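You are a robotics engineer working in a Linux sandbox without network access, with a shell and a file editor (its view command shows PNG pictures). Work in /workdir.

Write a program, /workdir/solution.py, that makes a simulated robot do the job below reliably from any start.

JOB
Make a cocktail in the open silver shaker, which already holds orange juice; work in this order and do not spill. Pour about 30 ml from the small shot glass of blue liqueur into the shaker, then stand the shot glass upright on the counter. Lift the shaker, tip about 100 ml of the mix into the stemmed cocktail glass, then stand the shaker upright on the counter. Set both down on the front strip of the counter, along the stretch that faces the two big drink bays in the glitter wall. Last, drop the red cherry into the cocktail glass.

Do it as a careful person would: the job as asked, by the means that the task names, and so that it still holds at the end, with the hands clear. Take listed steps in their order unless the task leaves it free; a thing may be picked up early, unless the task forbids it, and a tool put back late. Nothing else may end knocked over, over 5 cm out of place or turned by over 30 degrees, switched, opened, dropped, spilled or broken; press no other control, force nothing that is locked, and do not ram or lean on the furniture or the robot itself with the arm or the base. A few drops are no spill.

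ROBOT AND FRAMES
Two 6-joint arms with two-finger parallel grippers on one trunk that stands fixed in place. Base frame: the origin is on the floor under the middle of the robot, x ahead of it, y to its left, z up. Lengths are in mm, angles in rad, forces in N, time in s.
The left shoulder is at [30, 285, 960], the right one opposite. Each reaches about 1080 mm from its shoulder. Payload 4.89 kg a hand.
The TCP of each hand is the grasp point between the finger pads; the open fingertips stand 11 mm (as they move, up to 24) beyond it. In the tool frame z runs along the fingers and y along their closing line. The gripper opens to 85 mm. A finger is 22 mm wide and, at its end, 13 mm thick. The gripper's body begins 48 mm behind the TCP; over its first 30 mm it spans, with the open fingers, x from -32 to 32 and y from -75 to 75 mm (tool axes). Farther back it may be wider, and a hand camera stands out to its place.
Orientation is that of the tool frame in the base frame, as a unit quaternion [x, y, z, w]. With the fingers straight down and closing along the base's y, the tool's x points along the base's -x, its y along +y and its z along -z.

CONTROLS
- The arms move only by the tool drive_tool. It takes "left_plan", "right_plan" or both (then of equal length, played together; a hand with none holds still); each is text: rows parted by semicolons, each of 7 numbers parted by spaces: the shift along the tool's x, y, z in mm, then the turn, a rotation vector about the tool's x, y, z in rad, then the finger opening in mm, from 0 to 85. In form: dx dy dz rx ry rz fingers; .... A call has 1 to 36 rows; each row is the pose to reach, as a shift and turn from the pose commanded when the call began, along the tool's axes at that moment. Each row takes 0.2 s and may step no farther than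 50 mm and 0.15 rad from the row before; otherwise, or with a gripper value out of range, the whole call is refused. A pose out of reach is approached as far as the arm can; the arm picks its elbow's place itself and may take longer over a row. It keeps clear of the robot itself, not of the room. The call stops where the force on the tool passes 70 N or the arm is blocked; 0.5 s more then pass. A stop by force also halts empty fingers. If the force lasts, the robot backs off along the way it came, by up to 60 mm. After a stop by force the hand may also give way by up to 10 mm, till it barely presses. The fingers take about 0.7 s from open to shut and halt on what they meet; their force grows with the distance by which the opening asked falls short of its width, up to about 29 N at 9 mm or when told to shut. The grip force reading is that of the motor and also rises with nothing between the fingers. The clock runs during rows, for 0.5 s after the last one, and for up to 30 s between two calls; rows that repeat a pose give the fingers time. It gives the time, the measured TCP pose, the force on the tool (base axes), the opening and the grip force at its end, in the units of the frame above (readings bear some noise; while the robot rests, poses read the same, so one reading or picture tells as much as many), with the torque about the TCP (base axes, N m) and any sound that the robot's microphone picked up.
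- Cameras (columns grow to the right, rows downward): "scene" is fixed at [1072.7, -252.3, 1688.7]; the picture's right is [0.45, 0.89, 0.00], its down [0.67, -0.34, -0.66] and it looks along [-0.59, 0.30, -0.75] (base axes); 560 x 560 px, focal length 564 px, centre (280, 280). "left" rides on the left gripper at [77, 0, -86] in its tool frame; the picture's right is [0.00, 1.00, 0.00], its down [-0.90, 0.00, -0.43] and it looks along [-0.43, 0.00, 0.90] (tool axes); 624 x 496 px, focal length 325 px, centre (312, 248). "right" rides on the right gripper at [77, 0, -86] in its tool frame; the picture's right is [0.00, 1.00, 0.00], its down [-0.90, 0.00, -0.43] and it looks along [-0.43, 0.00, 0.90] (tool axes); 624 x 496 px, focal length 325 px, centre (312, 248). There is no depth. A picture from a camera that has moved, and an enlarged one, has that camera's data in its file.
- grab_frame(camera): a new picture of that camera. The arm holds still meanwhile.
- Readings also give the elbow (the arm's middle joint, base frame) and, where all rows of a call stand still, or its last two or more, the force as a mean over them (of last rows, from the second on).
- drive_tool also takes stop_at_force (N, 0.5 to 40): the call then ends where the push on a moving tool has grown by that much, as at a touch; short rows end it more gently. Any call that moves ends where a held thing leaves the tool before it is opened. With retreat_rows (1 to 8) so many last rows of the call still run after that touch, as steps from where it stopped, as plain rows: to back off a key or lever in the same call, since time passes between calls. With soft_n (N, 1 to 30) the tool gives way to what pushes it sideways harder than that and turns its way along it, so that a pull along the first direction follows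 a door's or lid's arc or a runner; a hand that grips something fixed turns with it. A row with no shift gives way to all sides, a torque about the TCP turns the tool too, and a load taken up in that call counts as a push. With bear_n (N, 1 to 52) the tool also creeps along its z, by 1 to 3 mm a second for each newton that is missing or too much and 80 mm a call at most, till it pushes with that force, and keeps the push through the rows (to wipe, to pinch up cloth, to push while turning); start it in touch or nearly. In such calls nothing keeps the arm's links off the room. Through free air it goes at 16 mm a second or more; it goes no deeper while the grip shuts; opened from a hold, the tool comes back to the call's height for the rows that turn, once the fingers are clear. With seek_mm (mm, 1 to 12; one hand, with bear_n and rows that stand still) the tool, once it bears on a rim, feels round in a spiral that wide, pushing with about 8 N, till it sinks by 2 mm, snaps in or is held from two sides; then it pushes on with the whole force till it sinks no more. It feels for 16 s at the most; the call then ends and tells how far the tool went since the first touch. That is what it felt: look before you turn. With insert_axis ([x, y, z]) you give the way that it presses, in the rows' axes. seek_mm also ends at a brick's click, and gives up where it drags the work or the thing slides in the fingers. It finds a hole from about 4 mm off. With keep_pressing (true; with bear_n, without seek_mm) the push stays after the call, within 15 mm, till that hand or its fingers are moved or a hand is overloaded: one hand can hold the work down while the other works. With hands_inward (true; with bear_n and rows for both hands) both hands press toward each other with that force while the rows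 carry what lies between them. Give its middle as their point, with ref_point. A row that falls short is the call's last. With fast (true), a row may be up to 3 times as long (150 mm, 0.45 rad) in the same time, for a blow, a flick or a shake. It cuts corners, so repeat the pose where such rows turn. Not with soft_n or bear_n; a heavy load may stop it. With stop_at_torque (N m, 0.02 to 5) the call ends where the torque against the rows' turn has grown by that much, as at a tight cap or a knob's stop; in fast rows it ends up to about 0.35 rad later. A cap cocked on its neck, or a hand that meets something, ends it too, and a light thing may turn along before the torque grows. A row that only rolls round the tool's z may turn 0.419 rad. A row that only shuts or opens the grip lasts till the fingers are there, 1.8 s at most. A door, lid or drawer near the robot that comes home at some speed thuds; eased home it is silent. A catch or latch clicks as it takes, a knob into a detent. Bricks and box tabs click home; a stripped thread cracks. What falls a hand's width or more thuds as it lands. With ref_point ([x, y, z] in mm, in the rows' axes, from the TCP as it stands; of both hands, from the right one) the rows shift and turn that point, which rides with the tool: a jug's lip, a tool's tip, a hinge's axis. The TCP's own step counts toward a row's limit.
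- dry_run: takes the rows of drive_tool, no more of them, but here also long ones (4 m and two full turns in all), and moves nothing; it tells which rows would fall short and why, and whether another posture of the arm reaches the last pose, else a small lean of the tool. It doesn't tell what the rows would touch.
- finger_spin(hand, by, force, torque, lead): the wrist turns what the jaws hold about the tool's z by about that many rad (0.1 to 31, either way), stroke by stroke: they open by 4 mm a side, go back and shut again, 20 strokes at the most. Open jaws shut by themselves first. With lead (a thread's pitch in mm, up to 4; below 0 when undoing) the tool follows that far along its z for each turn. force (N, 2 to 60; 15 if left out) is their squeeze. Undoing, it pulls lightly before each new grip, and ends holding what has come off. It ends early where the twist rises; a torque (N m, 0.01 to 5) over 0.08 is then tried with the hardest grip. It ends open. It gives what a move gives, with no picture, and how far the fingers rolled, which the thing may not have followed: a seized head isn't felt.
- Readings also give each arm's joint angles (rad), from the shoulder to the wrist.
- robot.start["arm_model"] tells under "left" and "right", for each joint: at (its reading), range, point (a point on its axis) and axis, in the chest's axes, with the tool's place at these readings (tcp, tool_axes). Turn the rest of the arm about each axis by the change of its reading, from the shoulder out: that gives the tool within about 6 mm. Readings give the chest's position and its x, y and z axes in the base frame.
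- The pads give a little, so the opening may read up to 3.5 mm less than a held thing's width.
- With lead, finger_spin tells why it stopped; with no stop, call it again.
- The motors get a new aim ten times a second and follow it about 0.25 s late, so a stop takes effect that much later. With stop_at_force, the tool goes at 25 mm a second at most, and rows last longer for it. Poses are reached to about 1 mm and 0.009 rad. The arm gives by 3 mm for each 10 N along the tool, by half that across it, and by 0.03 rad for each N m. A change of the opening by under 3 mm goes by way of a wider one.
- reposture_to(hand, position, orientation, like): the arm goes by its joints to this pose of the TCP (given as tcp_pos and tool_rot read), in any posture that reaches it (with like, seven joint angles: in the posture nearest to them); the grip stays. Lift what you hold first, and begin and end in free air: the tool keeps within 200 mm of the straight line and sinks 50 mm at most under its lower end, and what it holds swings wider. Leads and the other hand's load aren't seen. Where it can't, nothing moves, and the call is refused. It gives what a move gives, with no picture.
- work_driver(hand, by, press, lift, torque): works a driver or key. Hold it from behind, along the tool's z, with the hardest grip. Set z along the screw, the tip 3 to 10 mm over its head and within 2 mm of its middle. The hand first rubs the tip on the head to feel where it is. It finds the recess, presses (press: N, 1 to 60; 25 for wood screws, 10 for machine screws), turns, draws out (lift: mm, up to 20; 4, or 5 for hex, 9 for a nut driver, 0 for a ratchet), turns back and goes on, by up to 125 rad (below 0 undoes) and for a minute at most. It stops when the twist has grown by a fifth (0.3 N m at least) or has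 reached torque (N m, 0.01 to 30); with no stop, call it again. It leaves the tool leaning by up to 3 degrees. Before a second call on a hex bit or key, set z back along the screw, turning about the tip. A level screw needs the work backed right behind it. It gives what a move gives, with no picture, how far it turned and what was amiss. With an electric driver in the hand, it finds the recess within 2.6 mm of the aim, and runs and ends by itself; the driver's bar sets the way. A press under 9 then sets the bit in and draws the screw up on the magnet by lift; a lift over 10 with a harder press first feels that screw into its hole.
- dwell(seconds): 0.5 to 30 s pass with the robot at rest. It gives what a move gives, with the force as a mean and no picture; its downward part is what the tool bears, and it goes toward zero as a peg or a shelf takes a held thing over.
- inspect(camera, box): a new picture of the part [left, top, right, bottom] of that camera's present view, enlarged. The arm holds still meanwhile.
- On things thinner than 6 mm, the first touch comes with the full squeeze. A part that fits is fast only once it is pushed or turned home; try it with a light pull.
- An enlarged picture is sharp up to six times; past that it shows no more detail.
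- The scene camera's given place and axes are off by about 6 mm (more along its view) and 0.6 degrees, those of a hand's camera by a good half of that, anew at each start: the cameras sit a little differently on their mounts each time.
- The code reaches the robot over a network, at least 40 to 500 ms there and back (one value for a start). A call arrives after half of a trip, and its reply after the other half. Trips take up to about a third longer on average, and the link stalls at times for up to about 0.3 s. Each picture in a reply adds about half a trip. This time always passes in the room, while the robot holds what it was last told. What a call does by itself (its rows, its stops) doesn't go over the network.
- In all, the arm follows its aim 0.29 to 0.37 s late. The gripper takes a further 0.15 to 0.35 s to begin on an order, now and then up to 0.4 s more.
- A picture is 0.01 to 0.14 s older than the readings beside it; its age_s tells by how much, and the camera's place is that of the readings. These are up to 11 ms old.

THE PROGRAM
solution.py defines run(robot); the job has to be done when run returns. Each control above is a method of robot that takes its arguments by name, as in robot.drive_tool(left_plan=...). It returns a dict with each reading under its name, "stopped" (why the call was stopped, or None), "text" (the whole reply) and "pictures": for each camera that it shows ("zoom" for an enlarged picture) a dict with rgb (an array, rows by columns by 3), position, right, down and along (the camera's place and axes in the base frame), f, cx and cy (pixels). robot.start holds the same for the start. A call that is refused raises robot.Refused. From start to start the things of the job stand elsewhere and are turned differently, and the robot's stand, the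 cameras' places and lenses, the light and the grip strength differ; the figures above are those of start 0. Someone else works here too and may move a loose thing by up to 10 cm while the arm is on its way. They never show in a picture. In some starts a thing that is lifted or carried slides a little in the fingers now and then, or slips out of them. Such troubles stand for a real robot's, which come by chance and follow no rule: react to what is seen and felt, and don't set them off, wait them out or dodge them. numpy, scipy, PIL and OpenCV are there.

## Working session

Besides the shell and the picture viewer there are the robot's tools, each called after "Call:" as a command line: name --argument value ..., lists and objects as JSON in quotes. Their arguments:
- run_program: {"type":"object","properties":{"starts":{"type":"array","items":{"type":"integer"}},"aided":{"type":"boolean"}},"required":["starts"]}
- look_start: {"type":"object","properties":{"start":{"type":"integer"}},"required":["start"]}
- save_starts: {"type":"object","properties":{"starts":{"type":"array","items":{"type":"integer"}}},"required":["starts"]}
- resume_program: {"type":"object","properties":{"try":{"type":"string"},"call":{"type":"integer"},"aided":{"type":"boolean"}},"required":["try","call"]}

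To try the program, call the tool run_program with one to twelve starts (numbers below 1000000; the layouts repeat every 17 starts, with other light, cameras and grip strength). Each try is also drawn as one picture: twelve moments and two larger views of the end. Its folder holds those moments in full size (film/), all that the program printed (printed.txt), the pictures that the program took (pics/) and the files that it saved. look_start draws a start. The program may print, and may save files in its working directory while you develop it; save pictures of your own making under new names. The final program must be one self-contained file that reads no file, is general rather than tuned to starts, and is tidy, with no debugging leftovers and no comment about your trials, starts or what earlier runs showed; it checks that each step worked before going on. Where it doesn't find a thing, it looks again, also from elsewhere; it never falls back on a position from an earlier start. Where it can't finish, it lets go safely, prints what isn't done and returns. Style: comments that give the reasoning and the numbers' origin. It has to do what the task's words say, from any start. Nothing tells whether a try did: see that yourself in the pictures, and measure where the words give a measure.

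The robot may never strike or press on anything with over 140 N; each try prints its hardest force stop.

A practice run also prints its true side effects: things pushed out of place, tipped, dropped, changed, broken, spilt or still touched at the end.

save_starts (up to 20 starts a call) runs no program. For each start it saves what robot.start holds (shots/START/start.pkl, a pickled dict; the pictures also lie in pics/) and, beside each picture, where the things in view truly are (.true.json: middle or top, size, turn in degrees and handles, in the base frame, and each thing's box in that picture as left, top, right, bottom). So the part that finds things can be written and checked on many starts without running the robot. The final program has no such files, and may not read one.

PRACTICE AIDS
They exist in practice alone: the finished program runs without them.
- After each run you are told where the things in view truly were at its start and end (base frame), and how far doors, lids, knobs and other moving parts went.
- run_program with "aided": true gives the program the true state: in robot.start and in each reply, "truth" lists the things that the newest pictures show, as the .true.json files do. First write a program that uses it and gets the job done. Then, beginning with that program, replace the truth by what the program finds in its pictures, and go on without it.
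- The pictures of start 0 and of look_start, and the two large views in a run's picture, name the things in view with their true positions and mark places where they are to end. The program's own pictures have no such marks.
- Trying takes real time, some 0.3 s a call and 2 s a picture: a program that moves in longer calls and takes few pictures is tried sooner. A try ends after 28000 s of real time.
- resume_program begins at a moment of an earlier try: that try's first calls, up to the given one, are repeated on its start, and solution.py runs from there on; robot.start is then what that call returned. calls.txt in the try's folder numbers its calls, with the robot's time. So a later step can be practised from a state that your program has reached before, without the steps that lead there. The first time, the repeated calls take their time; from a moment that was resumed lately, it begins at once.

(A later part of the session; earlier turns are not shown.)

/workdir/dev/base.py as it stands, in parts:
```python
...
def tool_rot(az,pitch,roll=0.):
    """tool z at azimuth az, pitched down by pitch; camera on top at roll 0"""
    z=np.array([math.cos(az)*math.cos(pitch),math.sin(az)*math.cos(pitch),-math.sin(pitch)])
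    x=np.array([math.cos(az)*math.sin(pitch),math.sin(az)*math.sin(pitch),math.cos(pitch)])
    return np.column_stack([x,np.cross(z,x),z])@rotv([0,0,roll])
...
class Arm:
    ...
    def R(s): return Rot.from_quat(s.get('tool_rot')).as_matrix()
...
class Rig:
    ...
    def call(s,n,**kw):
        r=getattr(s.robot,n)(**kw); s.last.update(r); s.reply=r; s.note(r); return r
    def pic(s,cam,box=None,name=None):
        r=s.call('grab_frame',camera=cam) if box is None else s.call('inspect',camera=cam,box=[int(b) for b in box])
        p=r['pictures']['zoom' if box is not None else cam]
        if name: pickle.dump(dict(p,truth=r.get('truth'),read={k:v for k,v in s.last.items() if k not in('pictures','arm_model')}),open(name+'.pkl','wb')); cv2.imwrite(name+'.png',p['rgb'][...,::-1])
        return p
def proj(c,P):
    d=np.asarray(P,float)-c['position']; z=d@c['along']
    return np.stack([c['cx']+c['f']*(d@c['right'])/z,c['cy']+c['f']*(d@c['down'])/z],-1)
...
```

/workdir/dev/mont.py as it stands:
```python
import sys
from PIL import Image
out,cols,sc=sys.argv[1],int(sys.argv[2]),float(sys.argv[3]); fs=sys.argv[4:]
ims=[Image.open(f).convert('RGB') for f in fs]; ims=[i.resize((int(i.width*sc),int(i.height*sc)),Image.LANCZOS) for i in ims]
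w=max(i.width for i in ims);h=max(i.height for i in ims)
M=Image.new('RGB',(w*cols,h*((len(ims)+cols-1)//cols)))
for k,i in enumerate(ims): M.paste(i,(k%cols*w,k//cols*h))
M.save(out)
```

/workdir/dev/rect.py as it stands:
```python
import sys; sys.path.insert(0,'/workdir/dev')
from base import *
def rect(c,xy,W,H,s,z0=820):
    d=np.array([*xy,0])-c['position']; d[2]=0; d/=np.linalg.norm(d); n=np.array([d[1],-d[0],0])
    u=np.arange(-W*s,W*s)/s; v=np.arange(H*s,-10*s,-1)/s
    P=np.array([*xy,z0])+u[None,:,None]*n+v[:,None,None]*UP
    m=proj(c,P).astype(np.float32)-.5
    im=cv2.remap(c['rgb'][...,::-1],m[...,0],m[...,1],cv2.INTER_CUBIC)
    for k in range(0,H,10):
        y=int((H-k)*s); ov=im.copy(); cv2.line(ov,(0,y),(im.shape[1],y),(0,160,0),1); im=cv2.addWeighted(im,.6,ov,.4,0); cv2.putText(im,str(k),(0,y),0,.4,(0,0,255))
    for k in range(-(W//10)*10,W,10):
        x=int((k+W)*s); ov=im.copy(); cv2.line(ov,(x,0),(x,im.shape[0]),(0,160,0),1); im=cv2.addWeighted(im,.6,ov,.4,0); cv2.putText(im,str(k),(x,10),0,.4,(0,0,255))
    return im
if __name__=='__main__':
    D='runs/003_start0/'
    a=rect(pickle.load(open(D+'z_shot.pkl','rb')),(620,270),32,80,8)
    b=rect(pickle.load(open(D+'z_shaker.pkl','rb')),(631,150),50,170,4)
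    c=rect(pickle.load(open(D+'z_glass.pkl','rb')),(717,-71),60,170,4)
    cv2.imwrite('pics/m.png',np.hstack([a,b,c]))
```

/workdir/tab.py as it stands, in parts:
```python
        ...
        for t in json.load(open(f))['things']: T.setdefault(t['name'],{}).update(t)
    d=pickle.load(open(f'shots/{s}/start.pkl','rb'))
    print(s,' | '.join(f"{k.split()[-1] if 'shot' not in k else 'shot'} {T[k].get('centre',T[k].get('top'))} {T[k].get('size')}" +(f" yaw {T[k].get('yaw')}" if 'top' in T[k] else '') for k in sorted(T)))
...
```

View /workdir/pics/m.png

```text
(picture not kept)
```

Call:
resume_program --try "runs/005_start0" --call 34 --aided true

```text
start 0: the program ran to its end; ended at 325 s after 68 calls; force stops 0; side effects: none; picture: runs/006_start0/film.png
truly, at the start (base frame, mm): shot glass middle [620.0, 270.0, 850.0], turned -95.0 degrees; cocktail shaker middle [631.0, 150.0, 903.0], turned 101.0 degrees; bar counter front top [780.0, 300.0, 820.0], turned -90.0 degrees; cocktail glass middle [717.0, -71.0, 890.0], turned 85.0 degrees; cocktail cherry middle [745.0, -190.0, 829.0], turned 44.0 degrees
truly, at the end (base frame, mm): shot glass middle [621.0, 346.0, 850.0], turned -92.0 degrees; cocktail shaker middle [662.0, 150.0, 903.0], turned 102.0 degrees; bar counter front top [780.0, 300.0, 820.0], turned -90.0 degrees; cocktail glass middle [717.0, -71.0, 890.0], turned 85.0 degrees; cocktail cherry middle [745.0, -190.0, 829.0], turned 44.0 degrees; tumbler middle [870.0, -120.0, 866.0], turned -90.0 degrees; tumbler middle [858.0, -240.0, 866.0], turned -90.0 degrees; tumbler middle [858.0, 0.0, 866.0], turned -90.0 degrees; jigger middle [843.0, 115.0, 864.0], turned -90.0 degrees; top tool unit drawer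 middle [830.0, 228.0, 692.0], slid to 0.0 (shut 0.0, open 475.0); soda button middle [715.0, -490.0, 861.0], slid to -0.0 (shut 0.0, open 4.0); coaster middle [873.0, -360.0, 823.0], turned -90.0 degrees; bar spoon middle [855.0, 360.0, 824.0], turned -88.0 degrees
truly, parts that move: top tool unit drawer slides from 0 (shut) to 475 (open) mm: 0 at the start, 0 to 0 on the way, 0 at the end; second tool unit drawer slides from 0 (shut) to 475 (open) mm: 0 at the start, 0 to 0 on the way, 0 at the end; soda button slides from 0 (shut) to 4 (open) mm: -0 at the start, -0 to -0 on the way, -0 at the end
STOP stopped in row 2 (left hand): the force on the tool changed by as much as was asked; the commanded pose now lies on the row's line, as far along as the tool got
clock: 71.9
left_tcp_pos: [620.8, 350.5, 853.0]
left_tool_rot: [0.683, 0.683, -0.184, 0.181]
left_ft_force: [0.0, -0.3, 0.9]
left_moment: [0.02, 0.0, 0.0]
left_gripper_width: 46.9
left_gripper_force: 25.4
left_joint angles: [-0.332, 0.398, 0.0, 1.932, 2.143, 1.08, -1.948]
left_elbow: [219.6, 467.0, 
tare [ 0.01 -0.03  0.02]
70.8 29.2
w [-0.01  0.   -3.41] 70.8
50 183.0 [-0.04  0.01 -3.49] 70.8 [ 0.8        -0.59829188 -0.5569373 ] 50
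60 194.3 [ 0.09 -0.12 -3.38] 70.8 [ 0.2         0.75771366 -0.00704156] 60
66 205.0 [-0.01  0.02 -3.52] 70.8 [-0.4        -0.49529355 -0.14906589] 66
70 215.5 [-0.07  0.05 -3.46] 70.8 [ 0.5        -1.29516175 -0.24558455] 70
72 225.7 [-0.06  0.01 -3.38] 70.8 [-0.1         0.53521676  0.51821233] 72
74 236.0 [ 0.07  0.06 -3.37] 70.8 [ 0.3         0.98531578 -0.20436751] 74
76 246.3 [ 0.04  0.   -3.16] 70.8 [ 0.4        -0.64541308  0.29084583] 76
78 257.0 [-0.01  0.01 -2.9 ] 70.8 [-0.6         0.74233661 -0.29199946] 78
80 267.3 [-0.08  0.03 -2.49] 70.8 [-0.3        -0.95227306  0.05121812] 80
w [-0.01  0.01 -2.54]
STOP stopped in row 2 (left hand): the force on the tool changed by as much as was asked; the commanded pose now lies on the row's line, as far along as the tool got
clock: 319.3
left_tcp_pos: [662.3, 150.3, 895.1]
left_tool_rot: [0.707, -0.001, 0.708, 0.0]
left_ft_force: [0.9, -1.0, 0.8]
left_moment: [-0.05, -0.14, -0.01]
left_gripper_width: 70.8
left_gripper_force: 28.0
left_joint angles: [0.34, 0.539, 0.0, 2.033, 1.004, -1.909, -0.002]
left_elbow: [263.9, 342
```

```bash
cd /workdir/runs/006_start0; python3 /workdir/dev/mont.py /workdir/pics/m.png 4 .7 a5.png c0.png c2.png c3.png d50.png d74.png d76.png d78.png d80.png c4.png d90.png s2.png
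```

```text
(no output)
```

View /workdir/pics/m.png

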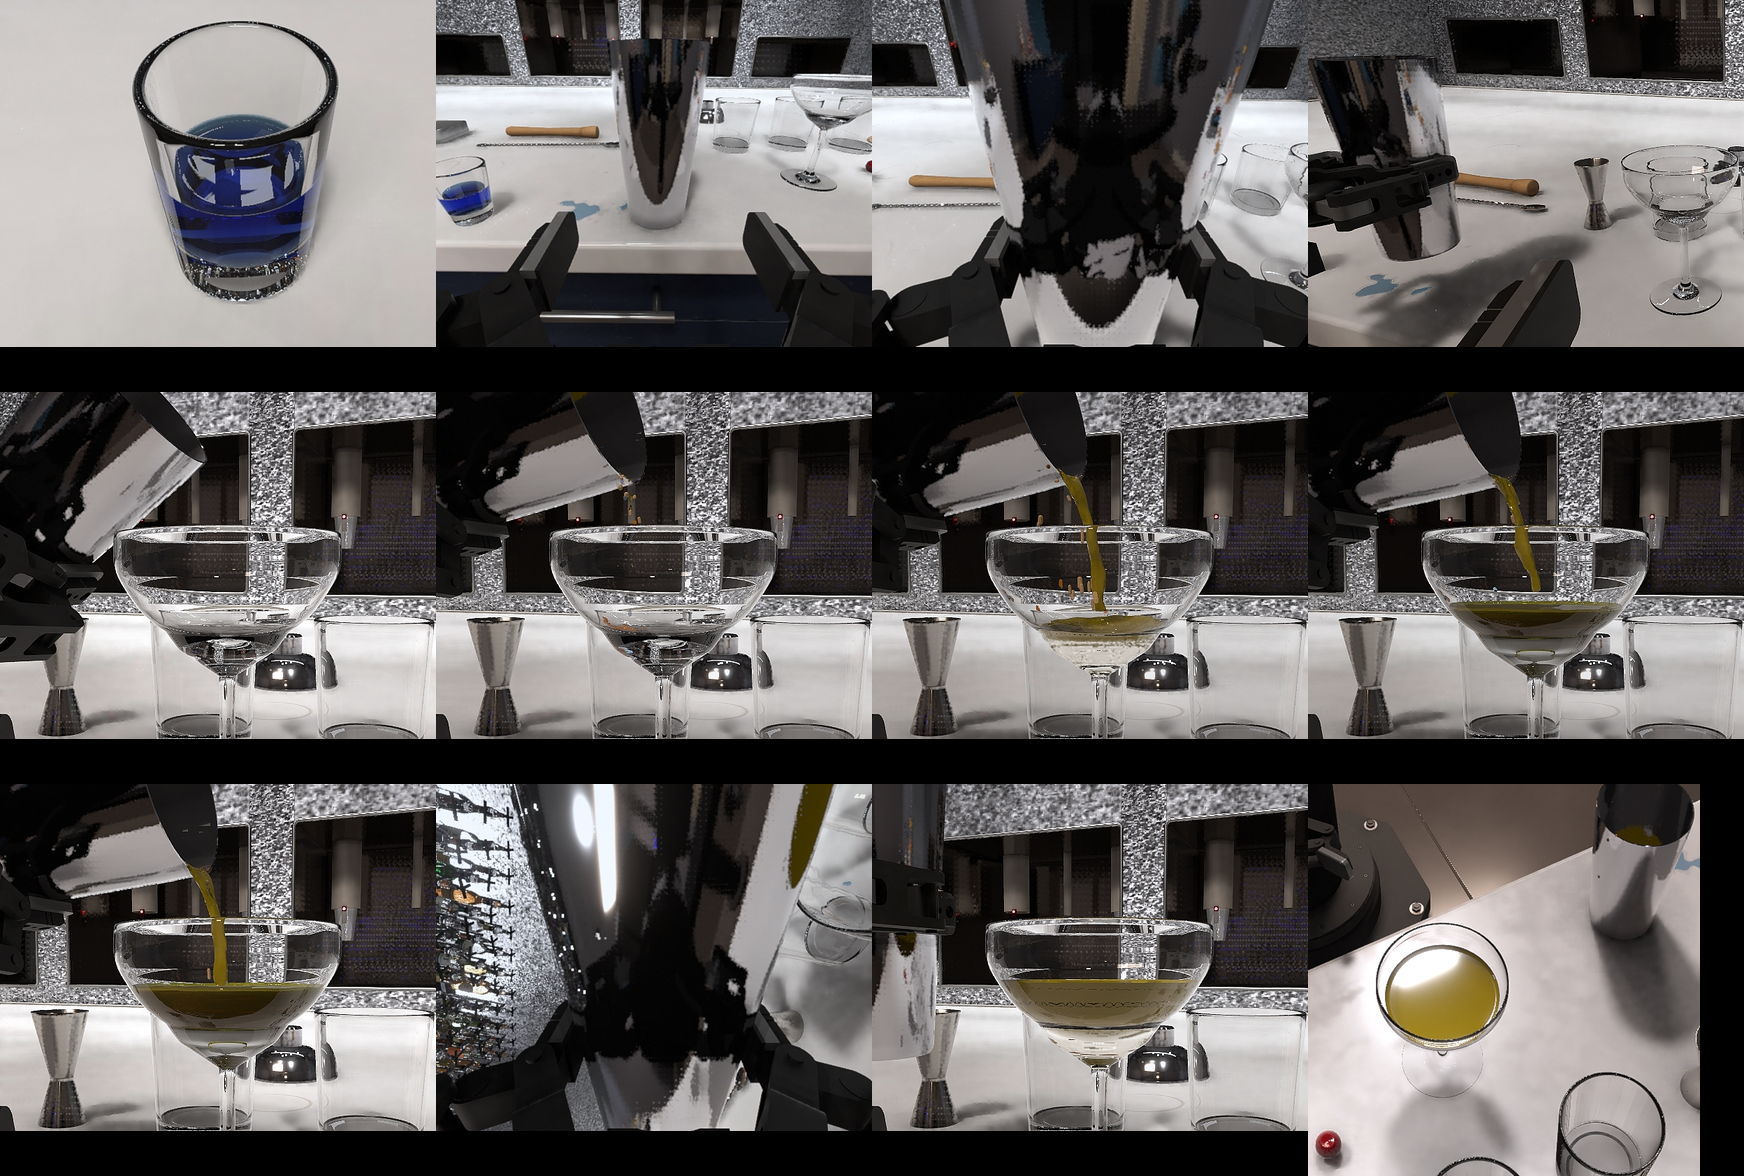

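```bash
cd /workdir; python3 - <<'E'
import sys; sys.path.insert(0,'dev')
from rect import *
L=lambda f:pickle.load(open(f,'rb'))
a=rect(L('runs/006_start0/d90.pkl'),(717,-71),60,80,7,z0=890)
b=rect(L('runs/006_start0/d50.pkl'),(717,-71),60,80,7,z0=890)
c=rect(L('runs/006_start0/a5.pkl'),(621,346),35,80,7)
h=cv2.imread('runs/005_start0/b0.png'); h=(255*(h/255.)**.45).astype(np.uint8)
k=cv2.imread('runs/005_start0/b15.png'); k=(255*(k/255.)**.6).astype(np.uint8)
top=np.hstack([a,b]); bot=np.zeros((630,1740,3),np.uint8); bot[:,:490]=c; bot[:496,490:1114]=h; bot[:496,1114:1738]=k
cv2.imwrite('pics/m.png',np.vstack([np.pad(top,((0,0),(0,60),(0,0))),bot]))
for f in ['b0','b15']:
    c=L(f'runs/005_start0/{f}.pkl'); r=c['read']; print(c['position'],c['f'],r['left_tcp_pos'],proj(c,r['left_tcp_pos']),np.linalg.norm(c['position']-r['left_tcp_pos'])/c['f'])
print(L('runs/006_start0/d90.pkl')['position'],L('runs/006_start0/a5.pkl')['position'])
E
```

```text
[ 375.8    9.5 1027.6] 669.1 [632.3, 176.7, 1025.0] [302.71364105 305.32678517] 0.45762089039351755
[ 375.7    9.5 1027.5] 1185.6 [630.0, 181.9, 1028.0] [237.28571623 237.15098453] 0.25913492711925684
[ 459.2 -165.1  944.7] [ 404.9  325.4 1045. ]
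```

View /workdir/pics/m.png

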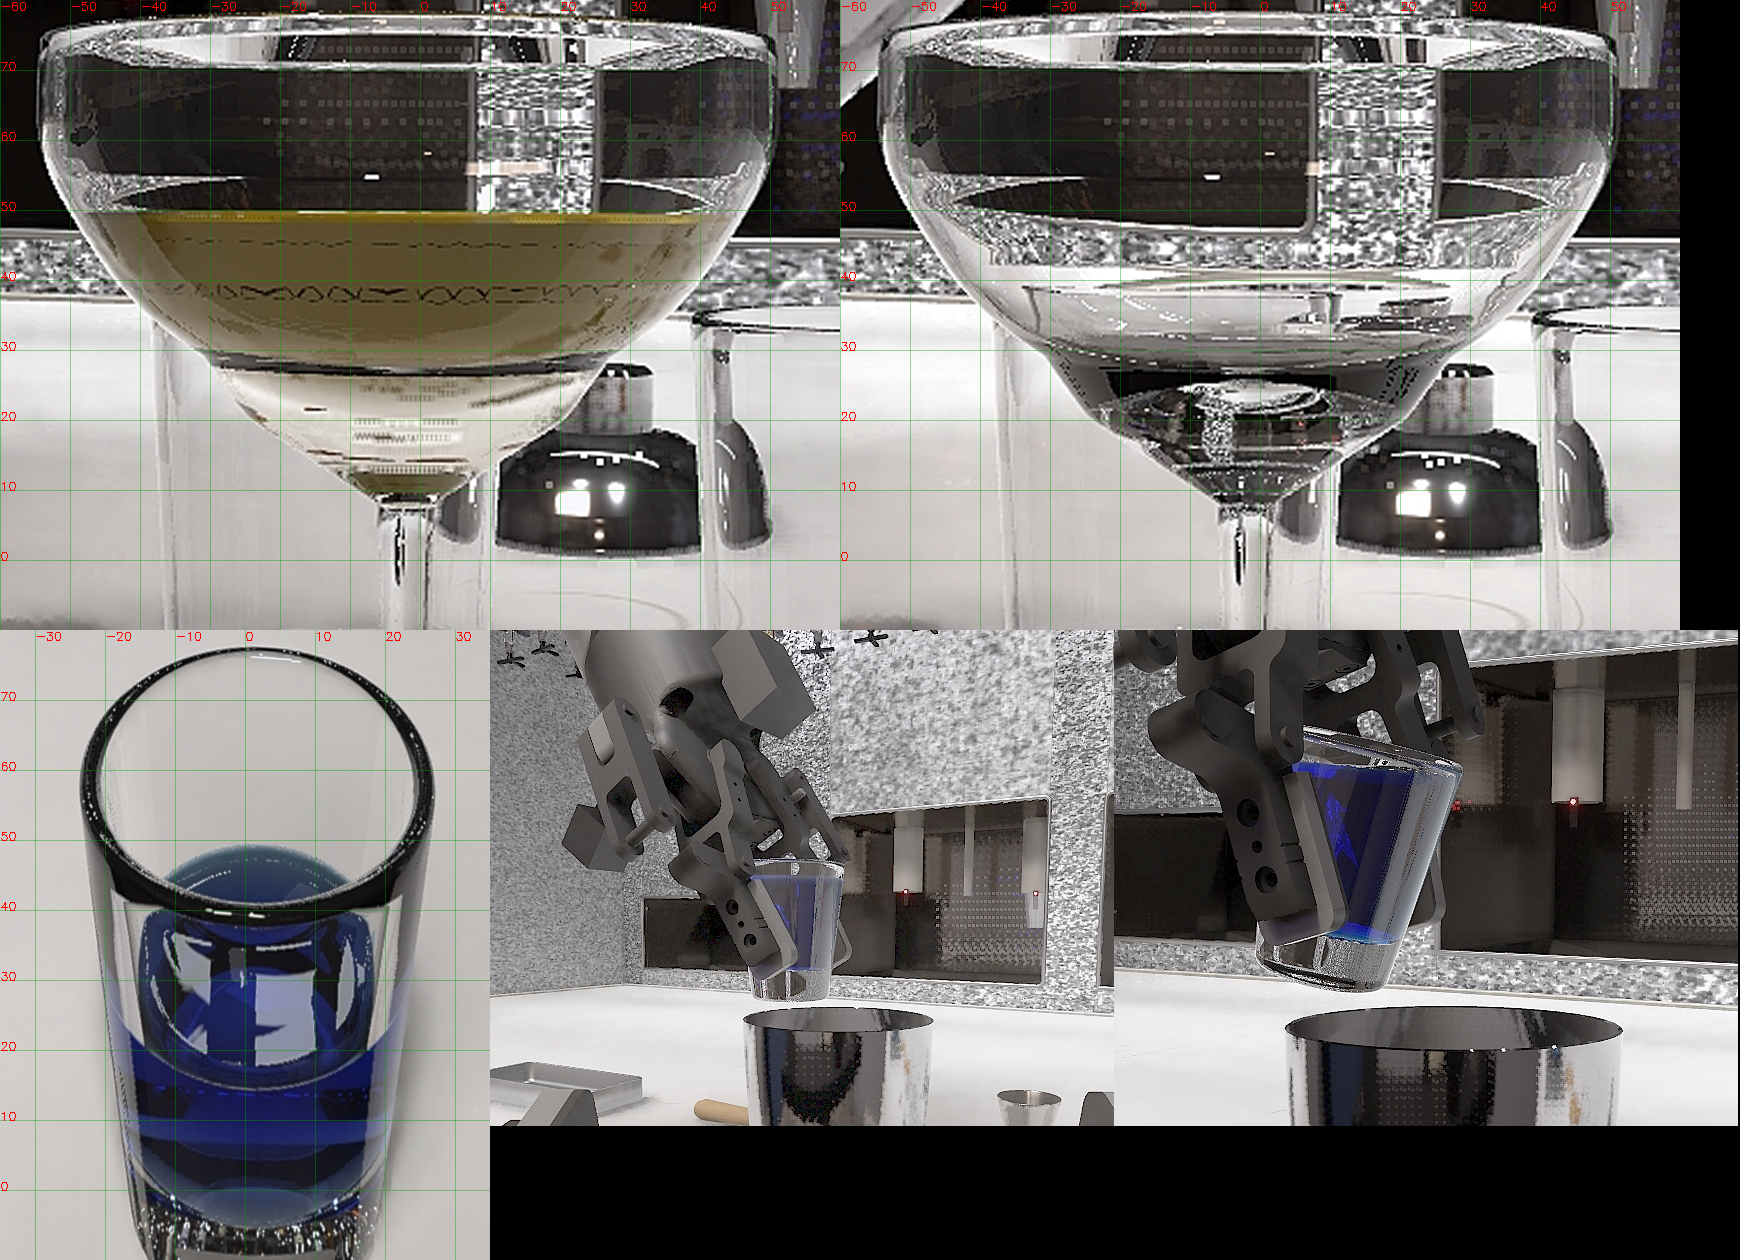

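```bash
cd /workdir; cat dev/base.py > solution.py; cat >> solution.py <<'E'
import time
def both(g,goals):
    n=0; arms=[g.left,g.right]
    vs=[Rot.from_matrix(a.R.T@R).as_rotvec() for a,(p,R) in zip(arms,goals)]
    n=int(1.5*max(max(np.linalg.norm(p-a.p)/45,np.linalg.norm(v)/.14) for a,(p,R),v in zip(arms,goals,vs)))+2
    ts=[t*t*(3-2*t) for t in np.arange(1,n+1)/n]
    kw={a.name+'_plan':';'.join('%.2f %.2f %.2f %.4f %.4f %.4f 85'%(*(a.R.T@(p-a.p)*t),*(v*t)) for t in ts) for a,(p,R),v in zip(arms,goals,vs)}
    r=g.call('drive_tool',**kw); print(r['stopped'],g.left.p,g.right.p,r['clock'],time.time()%10000)
def run(robot):
    g=Rig(robot); print(time.time()%10000)
    V=lambda x,y,z,p:(np.array([x,y,z],float),tool_rot(0,math.radians(p),math.pi))
    for k,goals in enumerate([(V(620,380,1230,75),V(620,-340,1230,75)),(V(750,170,1190,80),V(750,-150,1190,80)),(V(620,200,1230,28),V(620,-130,1230,75))]):
        both(g,goals); g.pic('left',name=f'l{k}'); print(time.time()%10000); g.pic('right',name=f'r{k}'); print(time.time()%10000)
    pickle.dump(robot.start,open('start.pkl','wb'))
    for i in range(2): g.call('dwell',seconds=5); print('dwell',time.time()%10000)
    g.pic('right',[200,150,400,310]); print(time.time()%10000)
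E
```

```text
(no output)
```

Call:
run_program --starts '[1,3,4,15,19,27]' --aided true

```text
start 1: the program ran to its end; ended at 23 s after 12 calls; force stops 0; side effects: none; picture: runs/007_start1/film.png
truly, at the start (base frame, mm): shot glass middle [663.0, 138.0, 850.0], turned 85.0 degrees; cocktail shaker middle [748.0, 130.0, 903.0], turned -173.0 degrees; bar counter front top [780.0, 300.0, 820.0], turned -90.0 degrees; cocktail glass middle [668.0, -259.0, 890.0], turned -45.0 degrees; cocktail cherry middle [634.0, -125.0, 829.0], turned -2.0 degrees
truly, at the end (base frame, mm): shot glass middle [663.0, 138.0, 850.0], turned 85.0 degrees; cocktail shaker middle [748.0, 130.0, 903.0], turned -173.0 degrees; bar counter front top [780.0, 300.0, 820.0], turned -90.0 degrees; cocktail glass middle [668.0, -259.0, 890.0], turned -45.0 degrees; cocktail cherry middle [634.0, -125.0, 829.0], turned -2.0 degrees
truly, parts that move: cola button slides from 0 (shut) to 4 (open) mm: -0 at the start, -0 to -0 on the way, -0 at the end; soda button slides from 0 (shut) to 4 (open) mm: -0 at the start, -0 to -0 on the way, -0 at the end
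2463.9585814476013
None [ 619.5  378.8 1230.2] [ 619.7 -340.2 1229.8] 3.4 2468.254003047943
2470.309005498886
2472.147597551346
None [ 750.9  170.9 1189.6] [ 750.7 -151.7 1188.4] 6.9 2474.4821014404297
2476.8195266723633
2478.3218772411346
None [ 619.3  200.5 1231.6] [ 619.5 -128.3 1230.4] 10.7 2481.883622407913
2483.895822763443
2485.236381292343
dwell 2490.5468480587006
dwell 2495.8341331481934
2497.6376304626465

start 3: the program ran to its end; ended at 26 s after 12 calls; force stops 0; side effects: none; picture: runs/007_start3/film.png
truly, at the start (base frame, mm): shot glass middle [628.0, 301.0, 850.0], turned 71.0 degrees; cocktail shaker middle [902.0, 147.0, 903.0], turned 92.0 degrees; bar counter front top [780.0, 300.0, 820.0], turned -90.0 degrees; cocktail glass middle [698.0, -219.0, 890.0], turned -84.0 degrees; cocktail cherry middle [834.0, -210.0, 829.0], turned 137.0 degrees
truly, at the end (base frame, mm): shot glass middle [628.0, 301.0, 850.0], turned 71.0 degrees; cocktail shaker middle [902.0, 147.0, 903.0], turned 92.0 degrees; bar counter front top [780.0, 300.0, 820.0], turned -90.0 degrees; cocktail glass middle [698.0, -219.0, 890.0], turned -84.0 degrees; cocktail cherry middle [834.0, -210.0, 829.0], turned 137.0 degrees
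truly, parts that move: soda button slides from 0 (shut) to 4 (open) mm: -0 at the start, -0 to -0 on the way, -0 at the end; cola button slides from 0 (shut) to 4 (open) mm: -0 at the start, -0 to -0 on the way, -0 at the end
2463.95947432518
None [ 619.8  380.4 1231.2] [ 620.7 -340.3 1229. ] 3.5 2468.4789822101593
2470.7037060260773
2472.6091923713684
None [ 749.6  168.7 1189. ] [ 748.5 -149.8 1191.5] 7.7 2475.3958745002747
2477.5847318172455
2479.3480253219604
None [ 619.8  201.2 1230.5] [ 620.8 -130.5 1229.9] 12.0 2483.1199882030487
2485.2828011512756
2486.9273908138275
dwell 2491.81090426445
dwell 2497.365918636322
2499.8359620571136

start 4: the program ran to its end; ended at 21 s after 12 calls; force stops 0; side effects: none; picture: runs/007_start4/film.png
truly, at the start (base frame, mm): shot glass middle [792.0, 314.0, 850.0], turned 24.0 degrees; cocktail shaker middle [645.0, 182.0, 903.0], turned 156.0 degrees; bar counter front top [780.0, 350.0, 820.0], turned -90.0 degrees; cocktail glass middle [617.0, -43.0, 890.0], turned 87.0 degrees; cocktail cherry middle [620.0, -217.0, 829.0], turned -89.0 degrees
truly, at the end (base frame, mm): shot glass middle [792.0, 314.0, 850.0], turned 24.0 degrees; cocktail shaker middle [645.0, 182.0, 903.0], turned 156.0 degrees; bar counter front top [780.0, 350.0, 820.0], turned -90.0 degrees; cocktail glass middle [617.0, -43.0, 890.0], turned 87.0 degrees; cocktail cherry middle [620.0, -217.0, 829.0], turned -89.0 degrees
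truly, parts that move: soda button slides from 0 (shut) to 4 (open) mm: -0 at the start, -0 to -0 on the way, -0 at the end; cola button slides from 0 (shut) to 4 (open) mm: -0 at the start, -0 to -0 on the way, -0 at the end; mixer main switch turns from 0 (shut) to 90 (open) degrees: 90 at the start, 90 to 90 on the way, 90 at the end
2464.0541927814484
None [ 620.9  380.1 1229.6] [ 620.7 -340.6 1229.7] 3.3 2468.2571065425873
2469.921947956085
2471.328854560852
None [ 747.9  170.3 1190.2] [ 749.6 -149.3 1190.6] 6.3 2473.772393465042
2475.443024635315
2476.717992782593
None [ 620.1  199.1 1230.5] [ 620.  -129.4 1230.1] 9.4 2479.900243282318
2481.4123072624207
2482.5254006385803
dwell 2488.2801761627197
dwell 2493.2575175762177
2494.725132226944

start 15: the program ran to its end; ended at 22 s after 12 calls; force stops 0; side effects: none; picture: runs/007_start15/film.png
truly, at the start (base frame, mm): shot glass middle [713.0, 245.0, 850.0], turned -96.0 degrees; cocktail shaker middle [749.0, 330.0, 903.0], turned 173.0 degrees; bar counter front top [780.0, 300.0, 820.0], turned -90.0 degrees; cocktail glass middle [632.0, -206.0, 890.0], turned -111.0 degrees; cocktail cherry middle [777.0, -413.0, 829.0], turned -65.0 degrees
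truly, at the end (base frame, mm): shot glass middle [713.0, 245.0, 850.0], turned -96.0 degrees; cocktail shaker middle [749.0, 330.0, 903.0], turned 173.0 degrees; bar counter front top [780.0, 300.0, 820.0], turned -90.0 degrees; cocktail glass middle [632.0, -206.0, 890.0], turned -111.0 degrees; cocktail cherry middle [777.0, -413.0, 829.0], turned -65.0 degrees; jigger middle [839.0, 115.0, 864.0], turned -90.0 degrees
truly, parts that move: soda button slides from 0 (shut) to 4 (open) mm: -0 at the start, -0 to -0 on the way, -0 at the end; cola button slides from 0 (shut) to 4 (open) mm: -0 at the start, -0 to -0 on the way, -0 at the end
2463.9550409317017
None [ 619.5  380.8 1230.5] [ 620.3 -340.  1229. ] 3.5 2468.3001635074615
2470.4793243408203
2471.954053401947
None [ 750.7  169.7 1190.6] [ 748.5 -151.3 1191.4] 6.6 2474.870493888855
2476.75261592865
2478.002363204956
None [ 620.6  199.6 1229.9] [ 620.5 -129.4 1230.1] 10.0 2481.584187746048
2483.643891096115
2485.0319480895996
dwell 2490.116307258606
dwell 2495.586214542389
2497.2019624710083

start 19: the program ran to its end; ended at 21 s after 12 calls; force stops 0; side effects: none; picture: runs/007_start19/film.png
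truly, at the start (base frame, mm): shot glass middle [724.0, 185.0, 850.0], turned 174.0 degrees; cocktail shaker middle [567.0, 3.0, 903.0], turned 103.0 degrees; bar counter front top [730.0, 300.0, 820.0], turned -90.0 degrees; cocktail glass middle [706.0, -120.0, 890.0], turned -1.0 degrees; cocktail cherry middle [547.0, -195.0, 829.0], turned -82.0 degrees
truly, at the end (base frame, mm): shot glass middle [724.0, 185.0, 850.0], turned 174.0 degrees; cocktail shaker middle [567.0, 3.0, 903.0], turned 103.0 degrees; bar counter front top [730.0, 300.0, 820.0], turned -90.0 degrees; cocktail glass middle [706.0, -120.0, 890.0], turned -1.0 degrees; cocktail cherry middle [547.0, -195.0, 829.0], turned -82.0 degrees; jigger middle [798.0, 115.0, 864.0], turned -90.0 degrees; tumbler middle [825.0, -120.0, 866.0], turned -90.0 degrees; tumbler middle [813.0, -240.0, 866.0], turned -90.0 degrees; tumbler middle [813.0, 0.0, 866.0], turned -90.0 degrees
truly, parts that move: soda button slides from 0 (shut) to 4 (open) mm: -0 at the start, -0 to -0 on the way, -0 at the end; cola button slides from 0 (shut) to 4 (open) mm: -0 at the start, -0 to -0 on the way, -0 at the end
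2512.573046684265
None [ 618.9  379.9 1230.6] [ 619.5 -340.2 1230.4] 3.5 2515.8203983306885
2517.6235547065735
2518.9384043216705
None [ 751.3  170.7 1190.2] [ 750.7 -150.4 1189.2] 6.6 2522.182168483734
2523.8988349437714
2525.1137640476227
None [ 620.3  200.5 1229.9] [ 619.7 -129.9 1231.3] 9.9 2527.676101922989
2529.389909029007
2530.565951347351
dwell 2534.937500476837
dwell 2541.1252148151398
2542.73672580719

start 27: the program ran to its end; ended at 22 s after 12 calls; force stops 0; side effects: none; picture: runs/007_start27/film.png
truly, at the start (base frame, mm): shot glass middle [805.0, 190.0, 850.0], turned 104.0 degrees; cocktail shaker middle [887.0, 3.0, 903.0], turned -156.0 degrees; bar counter front top [830.0, 300.0, 820.0], turned -90.0 degrees; cocktail glass middle [827.0, -227.0, 890.0], turned -16.0 degrees; cocktail cherry middle [799.0, -365.0, 829.0], turned -96.0 degrees
truly, at the end (base frame, mm): shot glass middle [805.0, 190.0, 850.0], turned 104.0 degrees; cocktail shaker middle [887.0, 3.0, 903.0], turned -156.0 degrees; bar counter front top [830.0, 300.0, 820.0], turned -90.0 degrees; cocktail glass middle [827.0, -227.0, 890.0], turned -16.0 degrees; cocktail cherry middle [799.0, -365.0, 829.0], turned -96.0 degrees
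truly, parts that move: soda button slides from 0 (shut) to 4 (open) mm: -0 at the start, -0 to -0 on the way, -0 at the end; cola button slides from 0 (shut) to 4 (open) mm: -0 at the start, -0 to -0 on the way, -0 at the end
2512.440773010254
None [ 619.9  380.3 1230.7] [ 620.  -339.5 1230.6] 2.5 2514.9214222431183
2516.639136314392
2518.110542535782
None [ 749.7  170.2 1187.6] [ 750.7 -151.2 1189.5] 6.0 2521.9206376075745
2523.81711268425
2525.156312227249
None [ 619.6  200.7 1230.5] [ 620.8 -129.8 1230.2] 9.8 2528.2617135047913
2530.1453816890717
2531.615023612976
dwell 2536.8929665088654
dwell 2542.608323097229
2544.3818395137787
```

```bash
cd /workdir/runs; for d in $(ls -d 0* | tail -6); do echo $d; tr '\n' ' ' < $d/printed.txt | sed 's/\([0-9]\.[0-9]\)[0-9]*/\1/g'; echo; done
```

```text
007_start1
2463.9 None [ 619.5  378.8 1230.2] [ 619.7 -340.2 1229.8] 3.4 2468.2 2470.3 2472.1 None [ 750.9  170.9 1189.6] [ 750.7 -151.7 1188.4] 6.9 2474.4 2476.8 2478.3 None [ 619.3  200.5 1231.6] [ 619.5 -128.3 1230.4] 10.7 2481.8 2483.8 2485.2 dwell 2490.5 dwell 2495.8 2497.6 
007_start15
2463.9 None [ 619.5  380.8 1230.5] [ 620.3 -340.  1229. ] 3.5 2468.3 2470.4 2471.9 None [ 750.7  169.7 1190.6] [ 748.5 -151.3 1191.4] 6.6 2474.8 2476.7 2478.0 None [ 620.6  199.6 1229.9] [ 620.5 -129.4 1230.1] 10.0 2481.5 2483.6 2485.0 dwell 2490.1 dwell 2495.5 2497.2 
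007_start19
2512.5 None [ 618.9  379.9 1230.6] [ 619.5 -340.2 1230.4] 3.5 2515.8 2517.6 2518.9 None [ 751.3  170.7 1190.2] [ 750.7 -150.4 1189.2] 6.6 2522.1 2523.8 2525.1 None [ 620.3  200.5 1229.9] [ 619.7 -129.9 1231.3] 9.9 2527.6 2529.3 2530.5 dwell 2534.9 dwell 2541.1 2542.7 
007_start27
2512.4 None [ 619.9  380.3 1230.7] [ 620.  -339.5 1230.6] 2.5 2514.9 2516.6 2518.1 None [ 749.7  170.2 1187.6] [ 750.7 -151.2 1189.5] 6.0 2521.9 2523.8 2525.1 None [ 619.6  200.7 1230.5] [ 620.8 -129.8 1230.2] 9.8 2528.2 2530.1 2531.6 dwell 2536.8 dwell 2542.6 2544.3 
007_start3
2463.9 None [ 619.8  380.4 1231.2] [ 620.7 -340.3 1229. ] 3.5 2468.4 2470.7 2472.6 None [ 749.6  168.7 1189. ] [ 748.5 -149.8 1191.5] 7.7 2475.3 2477.5 2479.3 None [ 619.8  201.2 1230.5] [ 620.8 -130.5 1229.9] 12.0 2483.1 2485.2 2486.9 dwell 2491.8 dwell 2497.3 2499.8 
007_start4
2464.0 None [ 620.9  380.1 1229.6] [ 620.7 -340.6 1229.7] 3.3 2468.2 2469.9 2471.3 None [ 747.9  170.3 1190.2] [ 749.6 -149.3 1190.6] 6.3 2473.7 2475.4 2476.7 None [ 620.1  199.1 1230.5] [ 620.  -129.4 1230.1] 9.4 2479.9 2481.4 2482.5 dwell 2488.2 dwell 2493.2 2494.7 
```

```bash
cd /workdir/runs; python3 /workdir/dev/mont.py /workdir/pics/m.png 3 .9 007_start15/{l0,l1,l2,r0,r1}.png 007_start3/l1.png 007_start4/{l2,r2}.png 007_start19/r1.png
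```

```text
(no output)
```

View /workdir/pics/m.png

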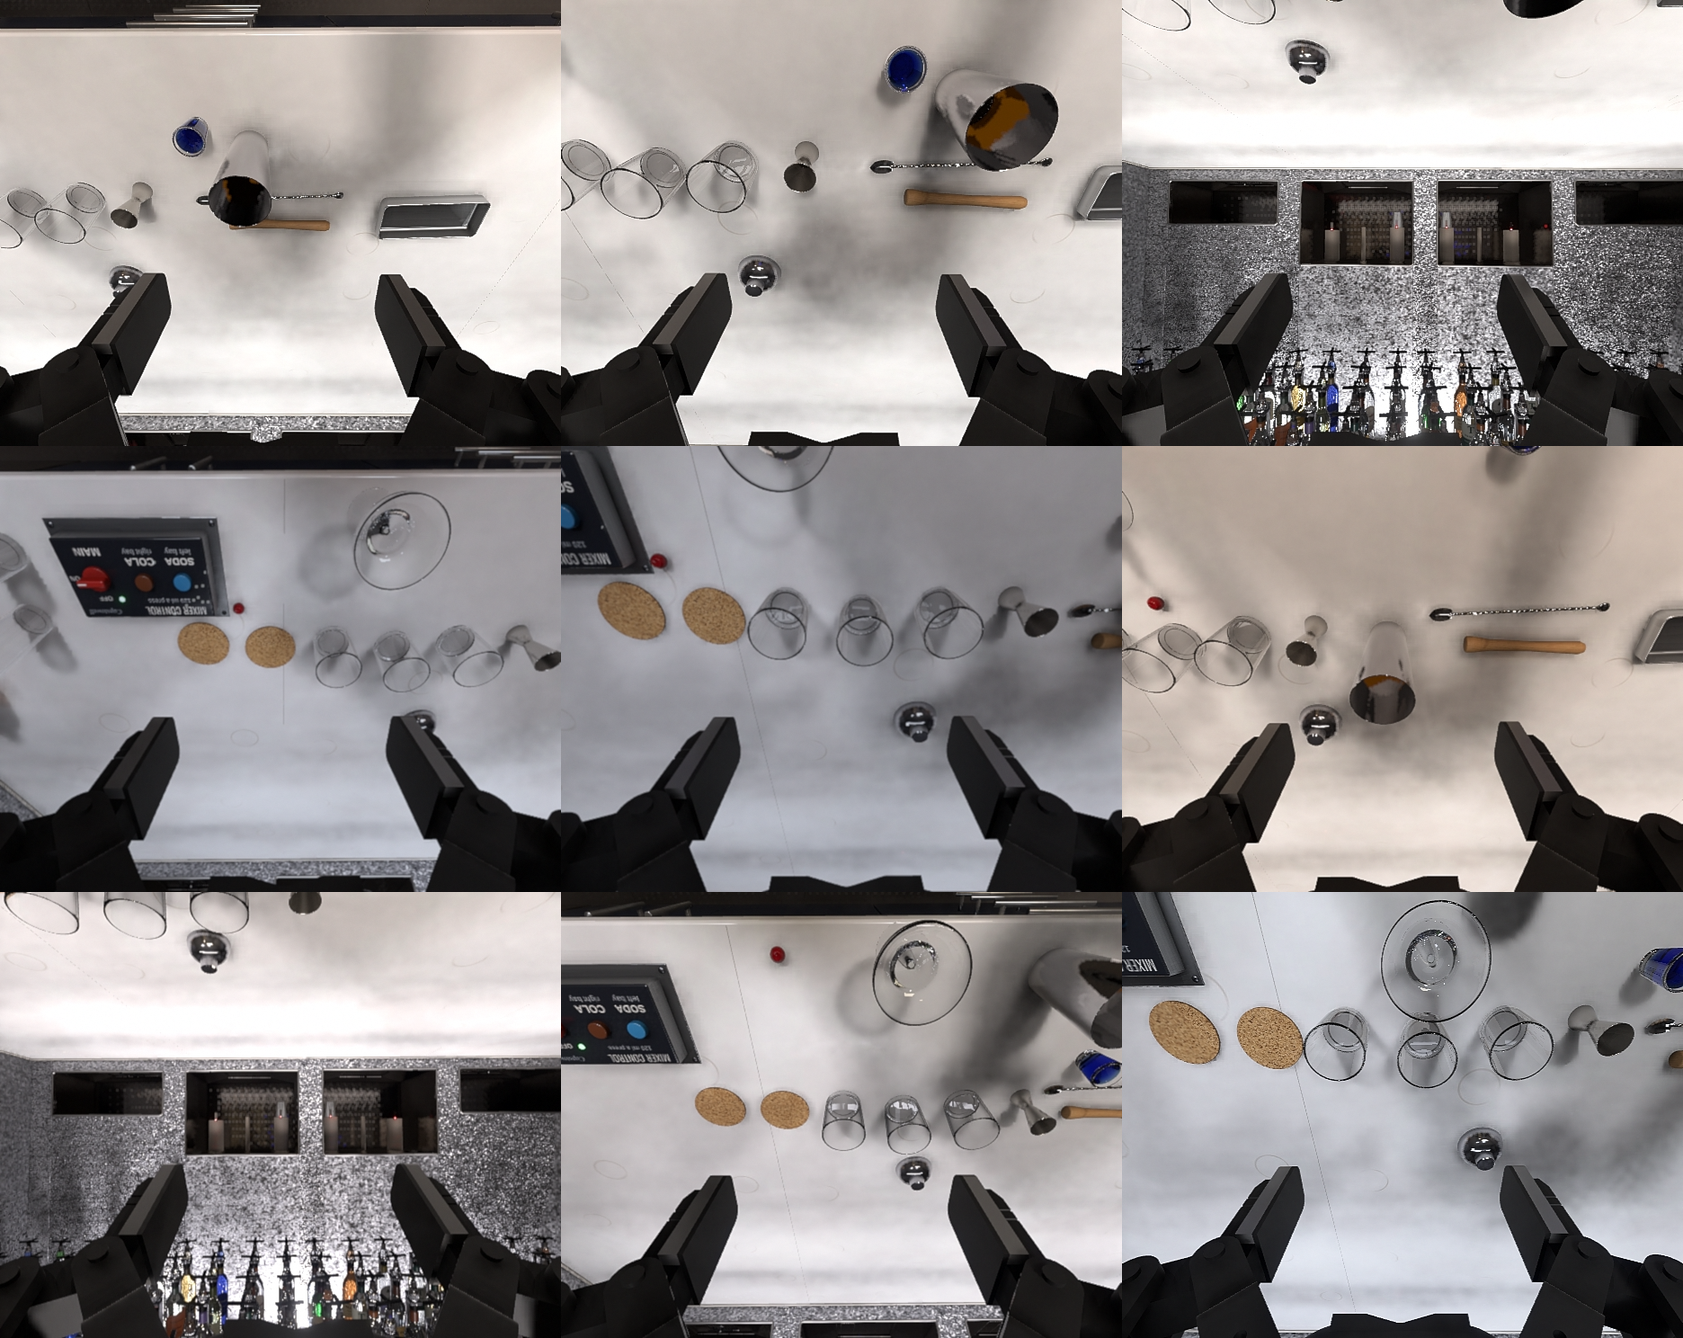

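```bash
cd /workdir; python3 - <<'E'
import sys,glob; sys.path.insert(0,'dev')
from base import *
L=lambda f:pickle.load(open(f,'rb'))
tiles=[]
for d in sorted(glob.glob('runs/007*'))[:4]:
    im=np.maximum(L(d+'/l0.pkl')['rgb'],L(d+'/l1.pkl')['rgb'])[280:470,110:230,::-1]
    im=cv2.resize((255*(im/255)**.7).astype(np.uint8),None,fx=3,fy=3,interpolation=cv2.INTER_NEAREST)
    for u in range(120,230,20): cv2.line(im,((u-110)*3,0),((u-110)*3,8),(0,0,255)); cv2.putText(im,str(u),((u-110)*3,18),0,.35,(0,0,255))
    for v in range(300,470,20): cv2.line(im,(350,(v-280)*3),(360,(v-280)*3),(0,0,255)); cv2.putText(im,str(v),(325,(v-280)*3),0,.35,(0,0,255))
    tiles.append(im)
cv2.imwrite('pics/m.png',np.hstack(tiles))
for s in range(4):
    d=L(f'shots/{s}/start.pkl')
    for h in ['left','right']:
        c=d['pictures'][h]; R=Rot.from_quat(d[h+'_tool_rot']).as_matrix()
        print(R.T@(c['position']-d[h+'_tcp_pos']),(R.T@c['along']).round(4),(R.T@c['right']).round(4))
E
```

```text
[ 77.    0.3 -85.3] [-0.4308  0.0012  0.9025] [ 6.e-04  1.e+00 -1.e-03]
[ 76.8   1.2 -86.7] [-0.4311  0.001   0.9023] [ 5.e-04  1.e+00 -8.e-04]
[ 77.2   0.1 -85.2] [-0.4309  0.      0.9024] [-1.e-03  1.e+00 -5.e-04]
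[ 77.3          0.97379823 -86.8982262 ] [-4.304e-01  2.000e-04  9.027e-01] [-0.0016  1.     -0.001 ]
[ 77.3   0.3 -85.2] [-4.311e-01  5.000e-04  9.023e-01] [ 3.e-04  1.e+00 -4.e-04]
[ 77.9   0.1 -86.6] [-4.309e-01  4.000e-04  9.024e-01] [ 1.e-04  1.e+00 -4.e-04]
[ 76.7   0.4 -85.2] [-0.43    0.      0.9028] [-1.3e-03  1.0e+00 -6.0e-04]
[ 75.9          0.57379903 -86.8990262 ] [-4.295e-01  6.000e-04  9.030e-01] [-0.002   1.     -0.0015]
```

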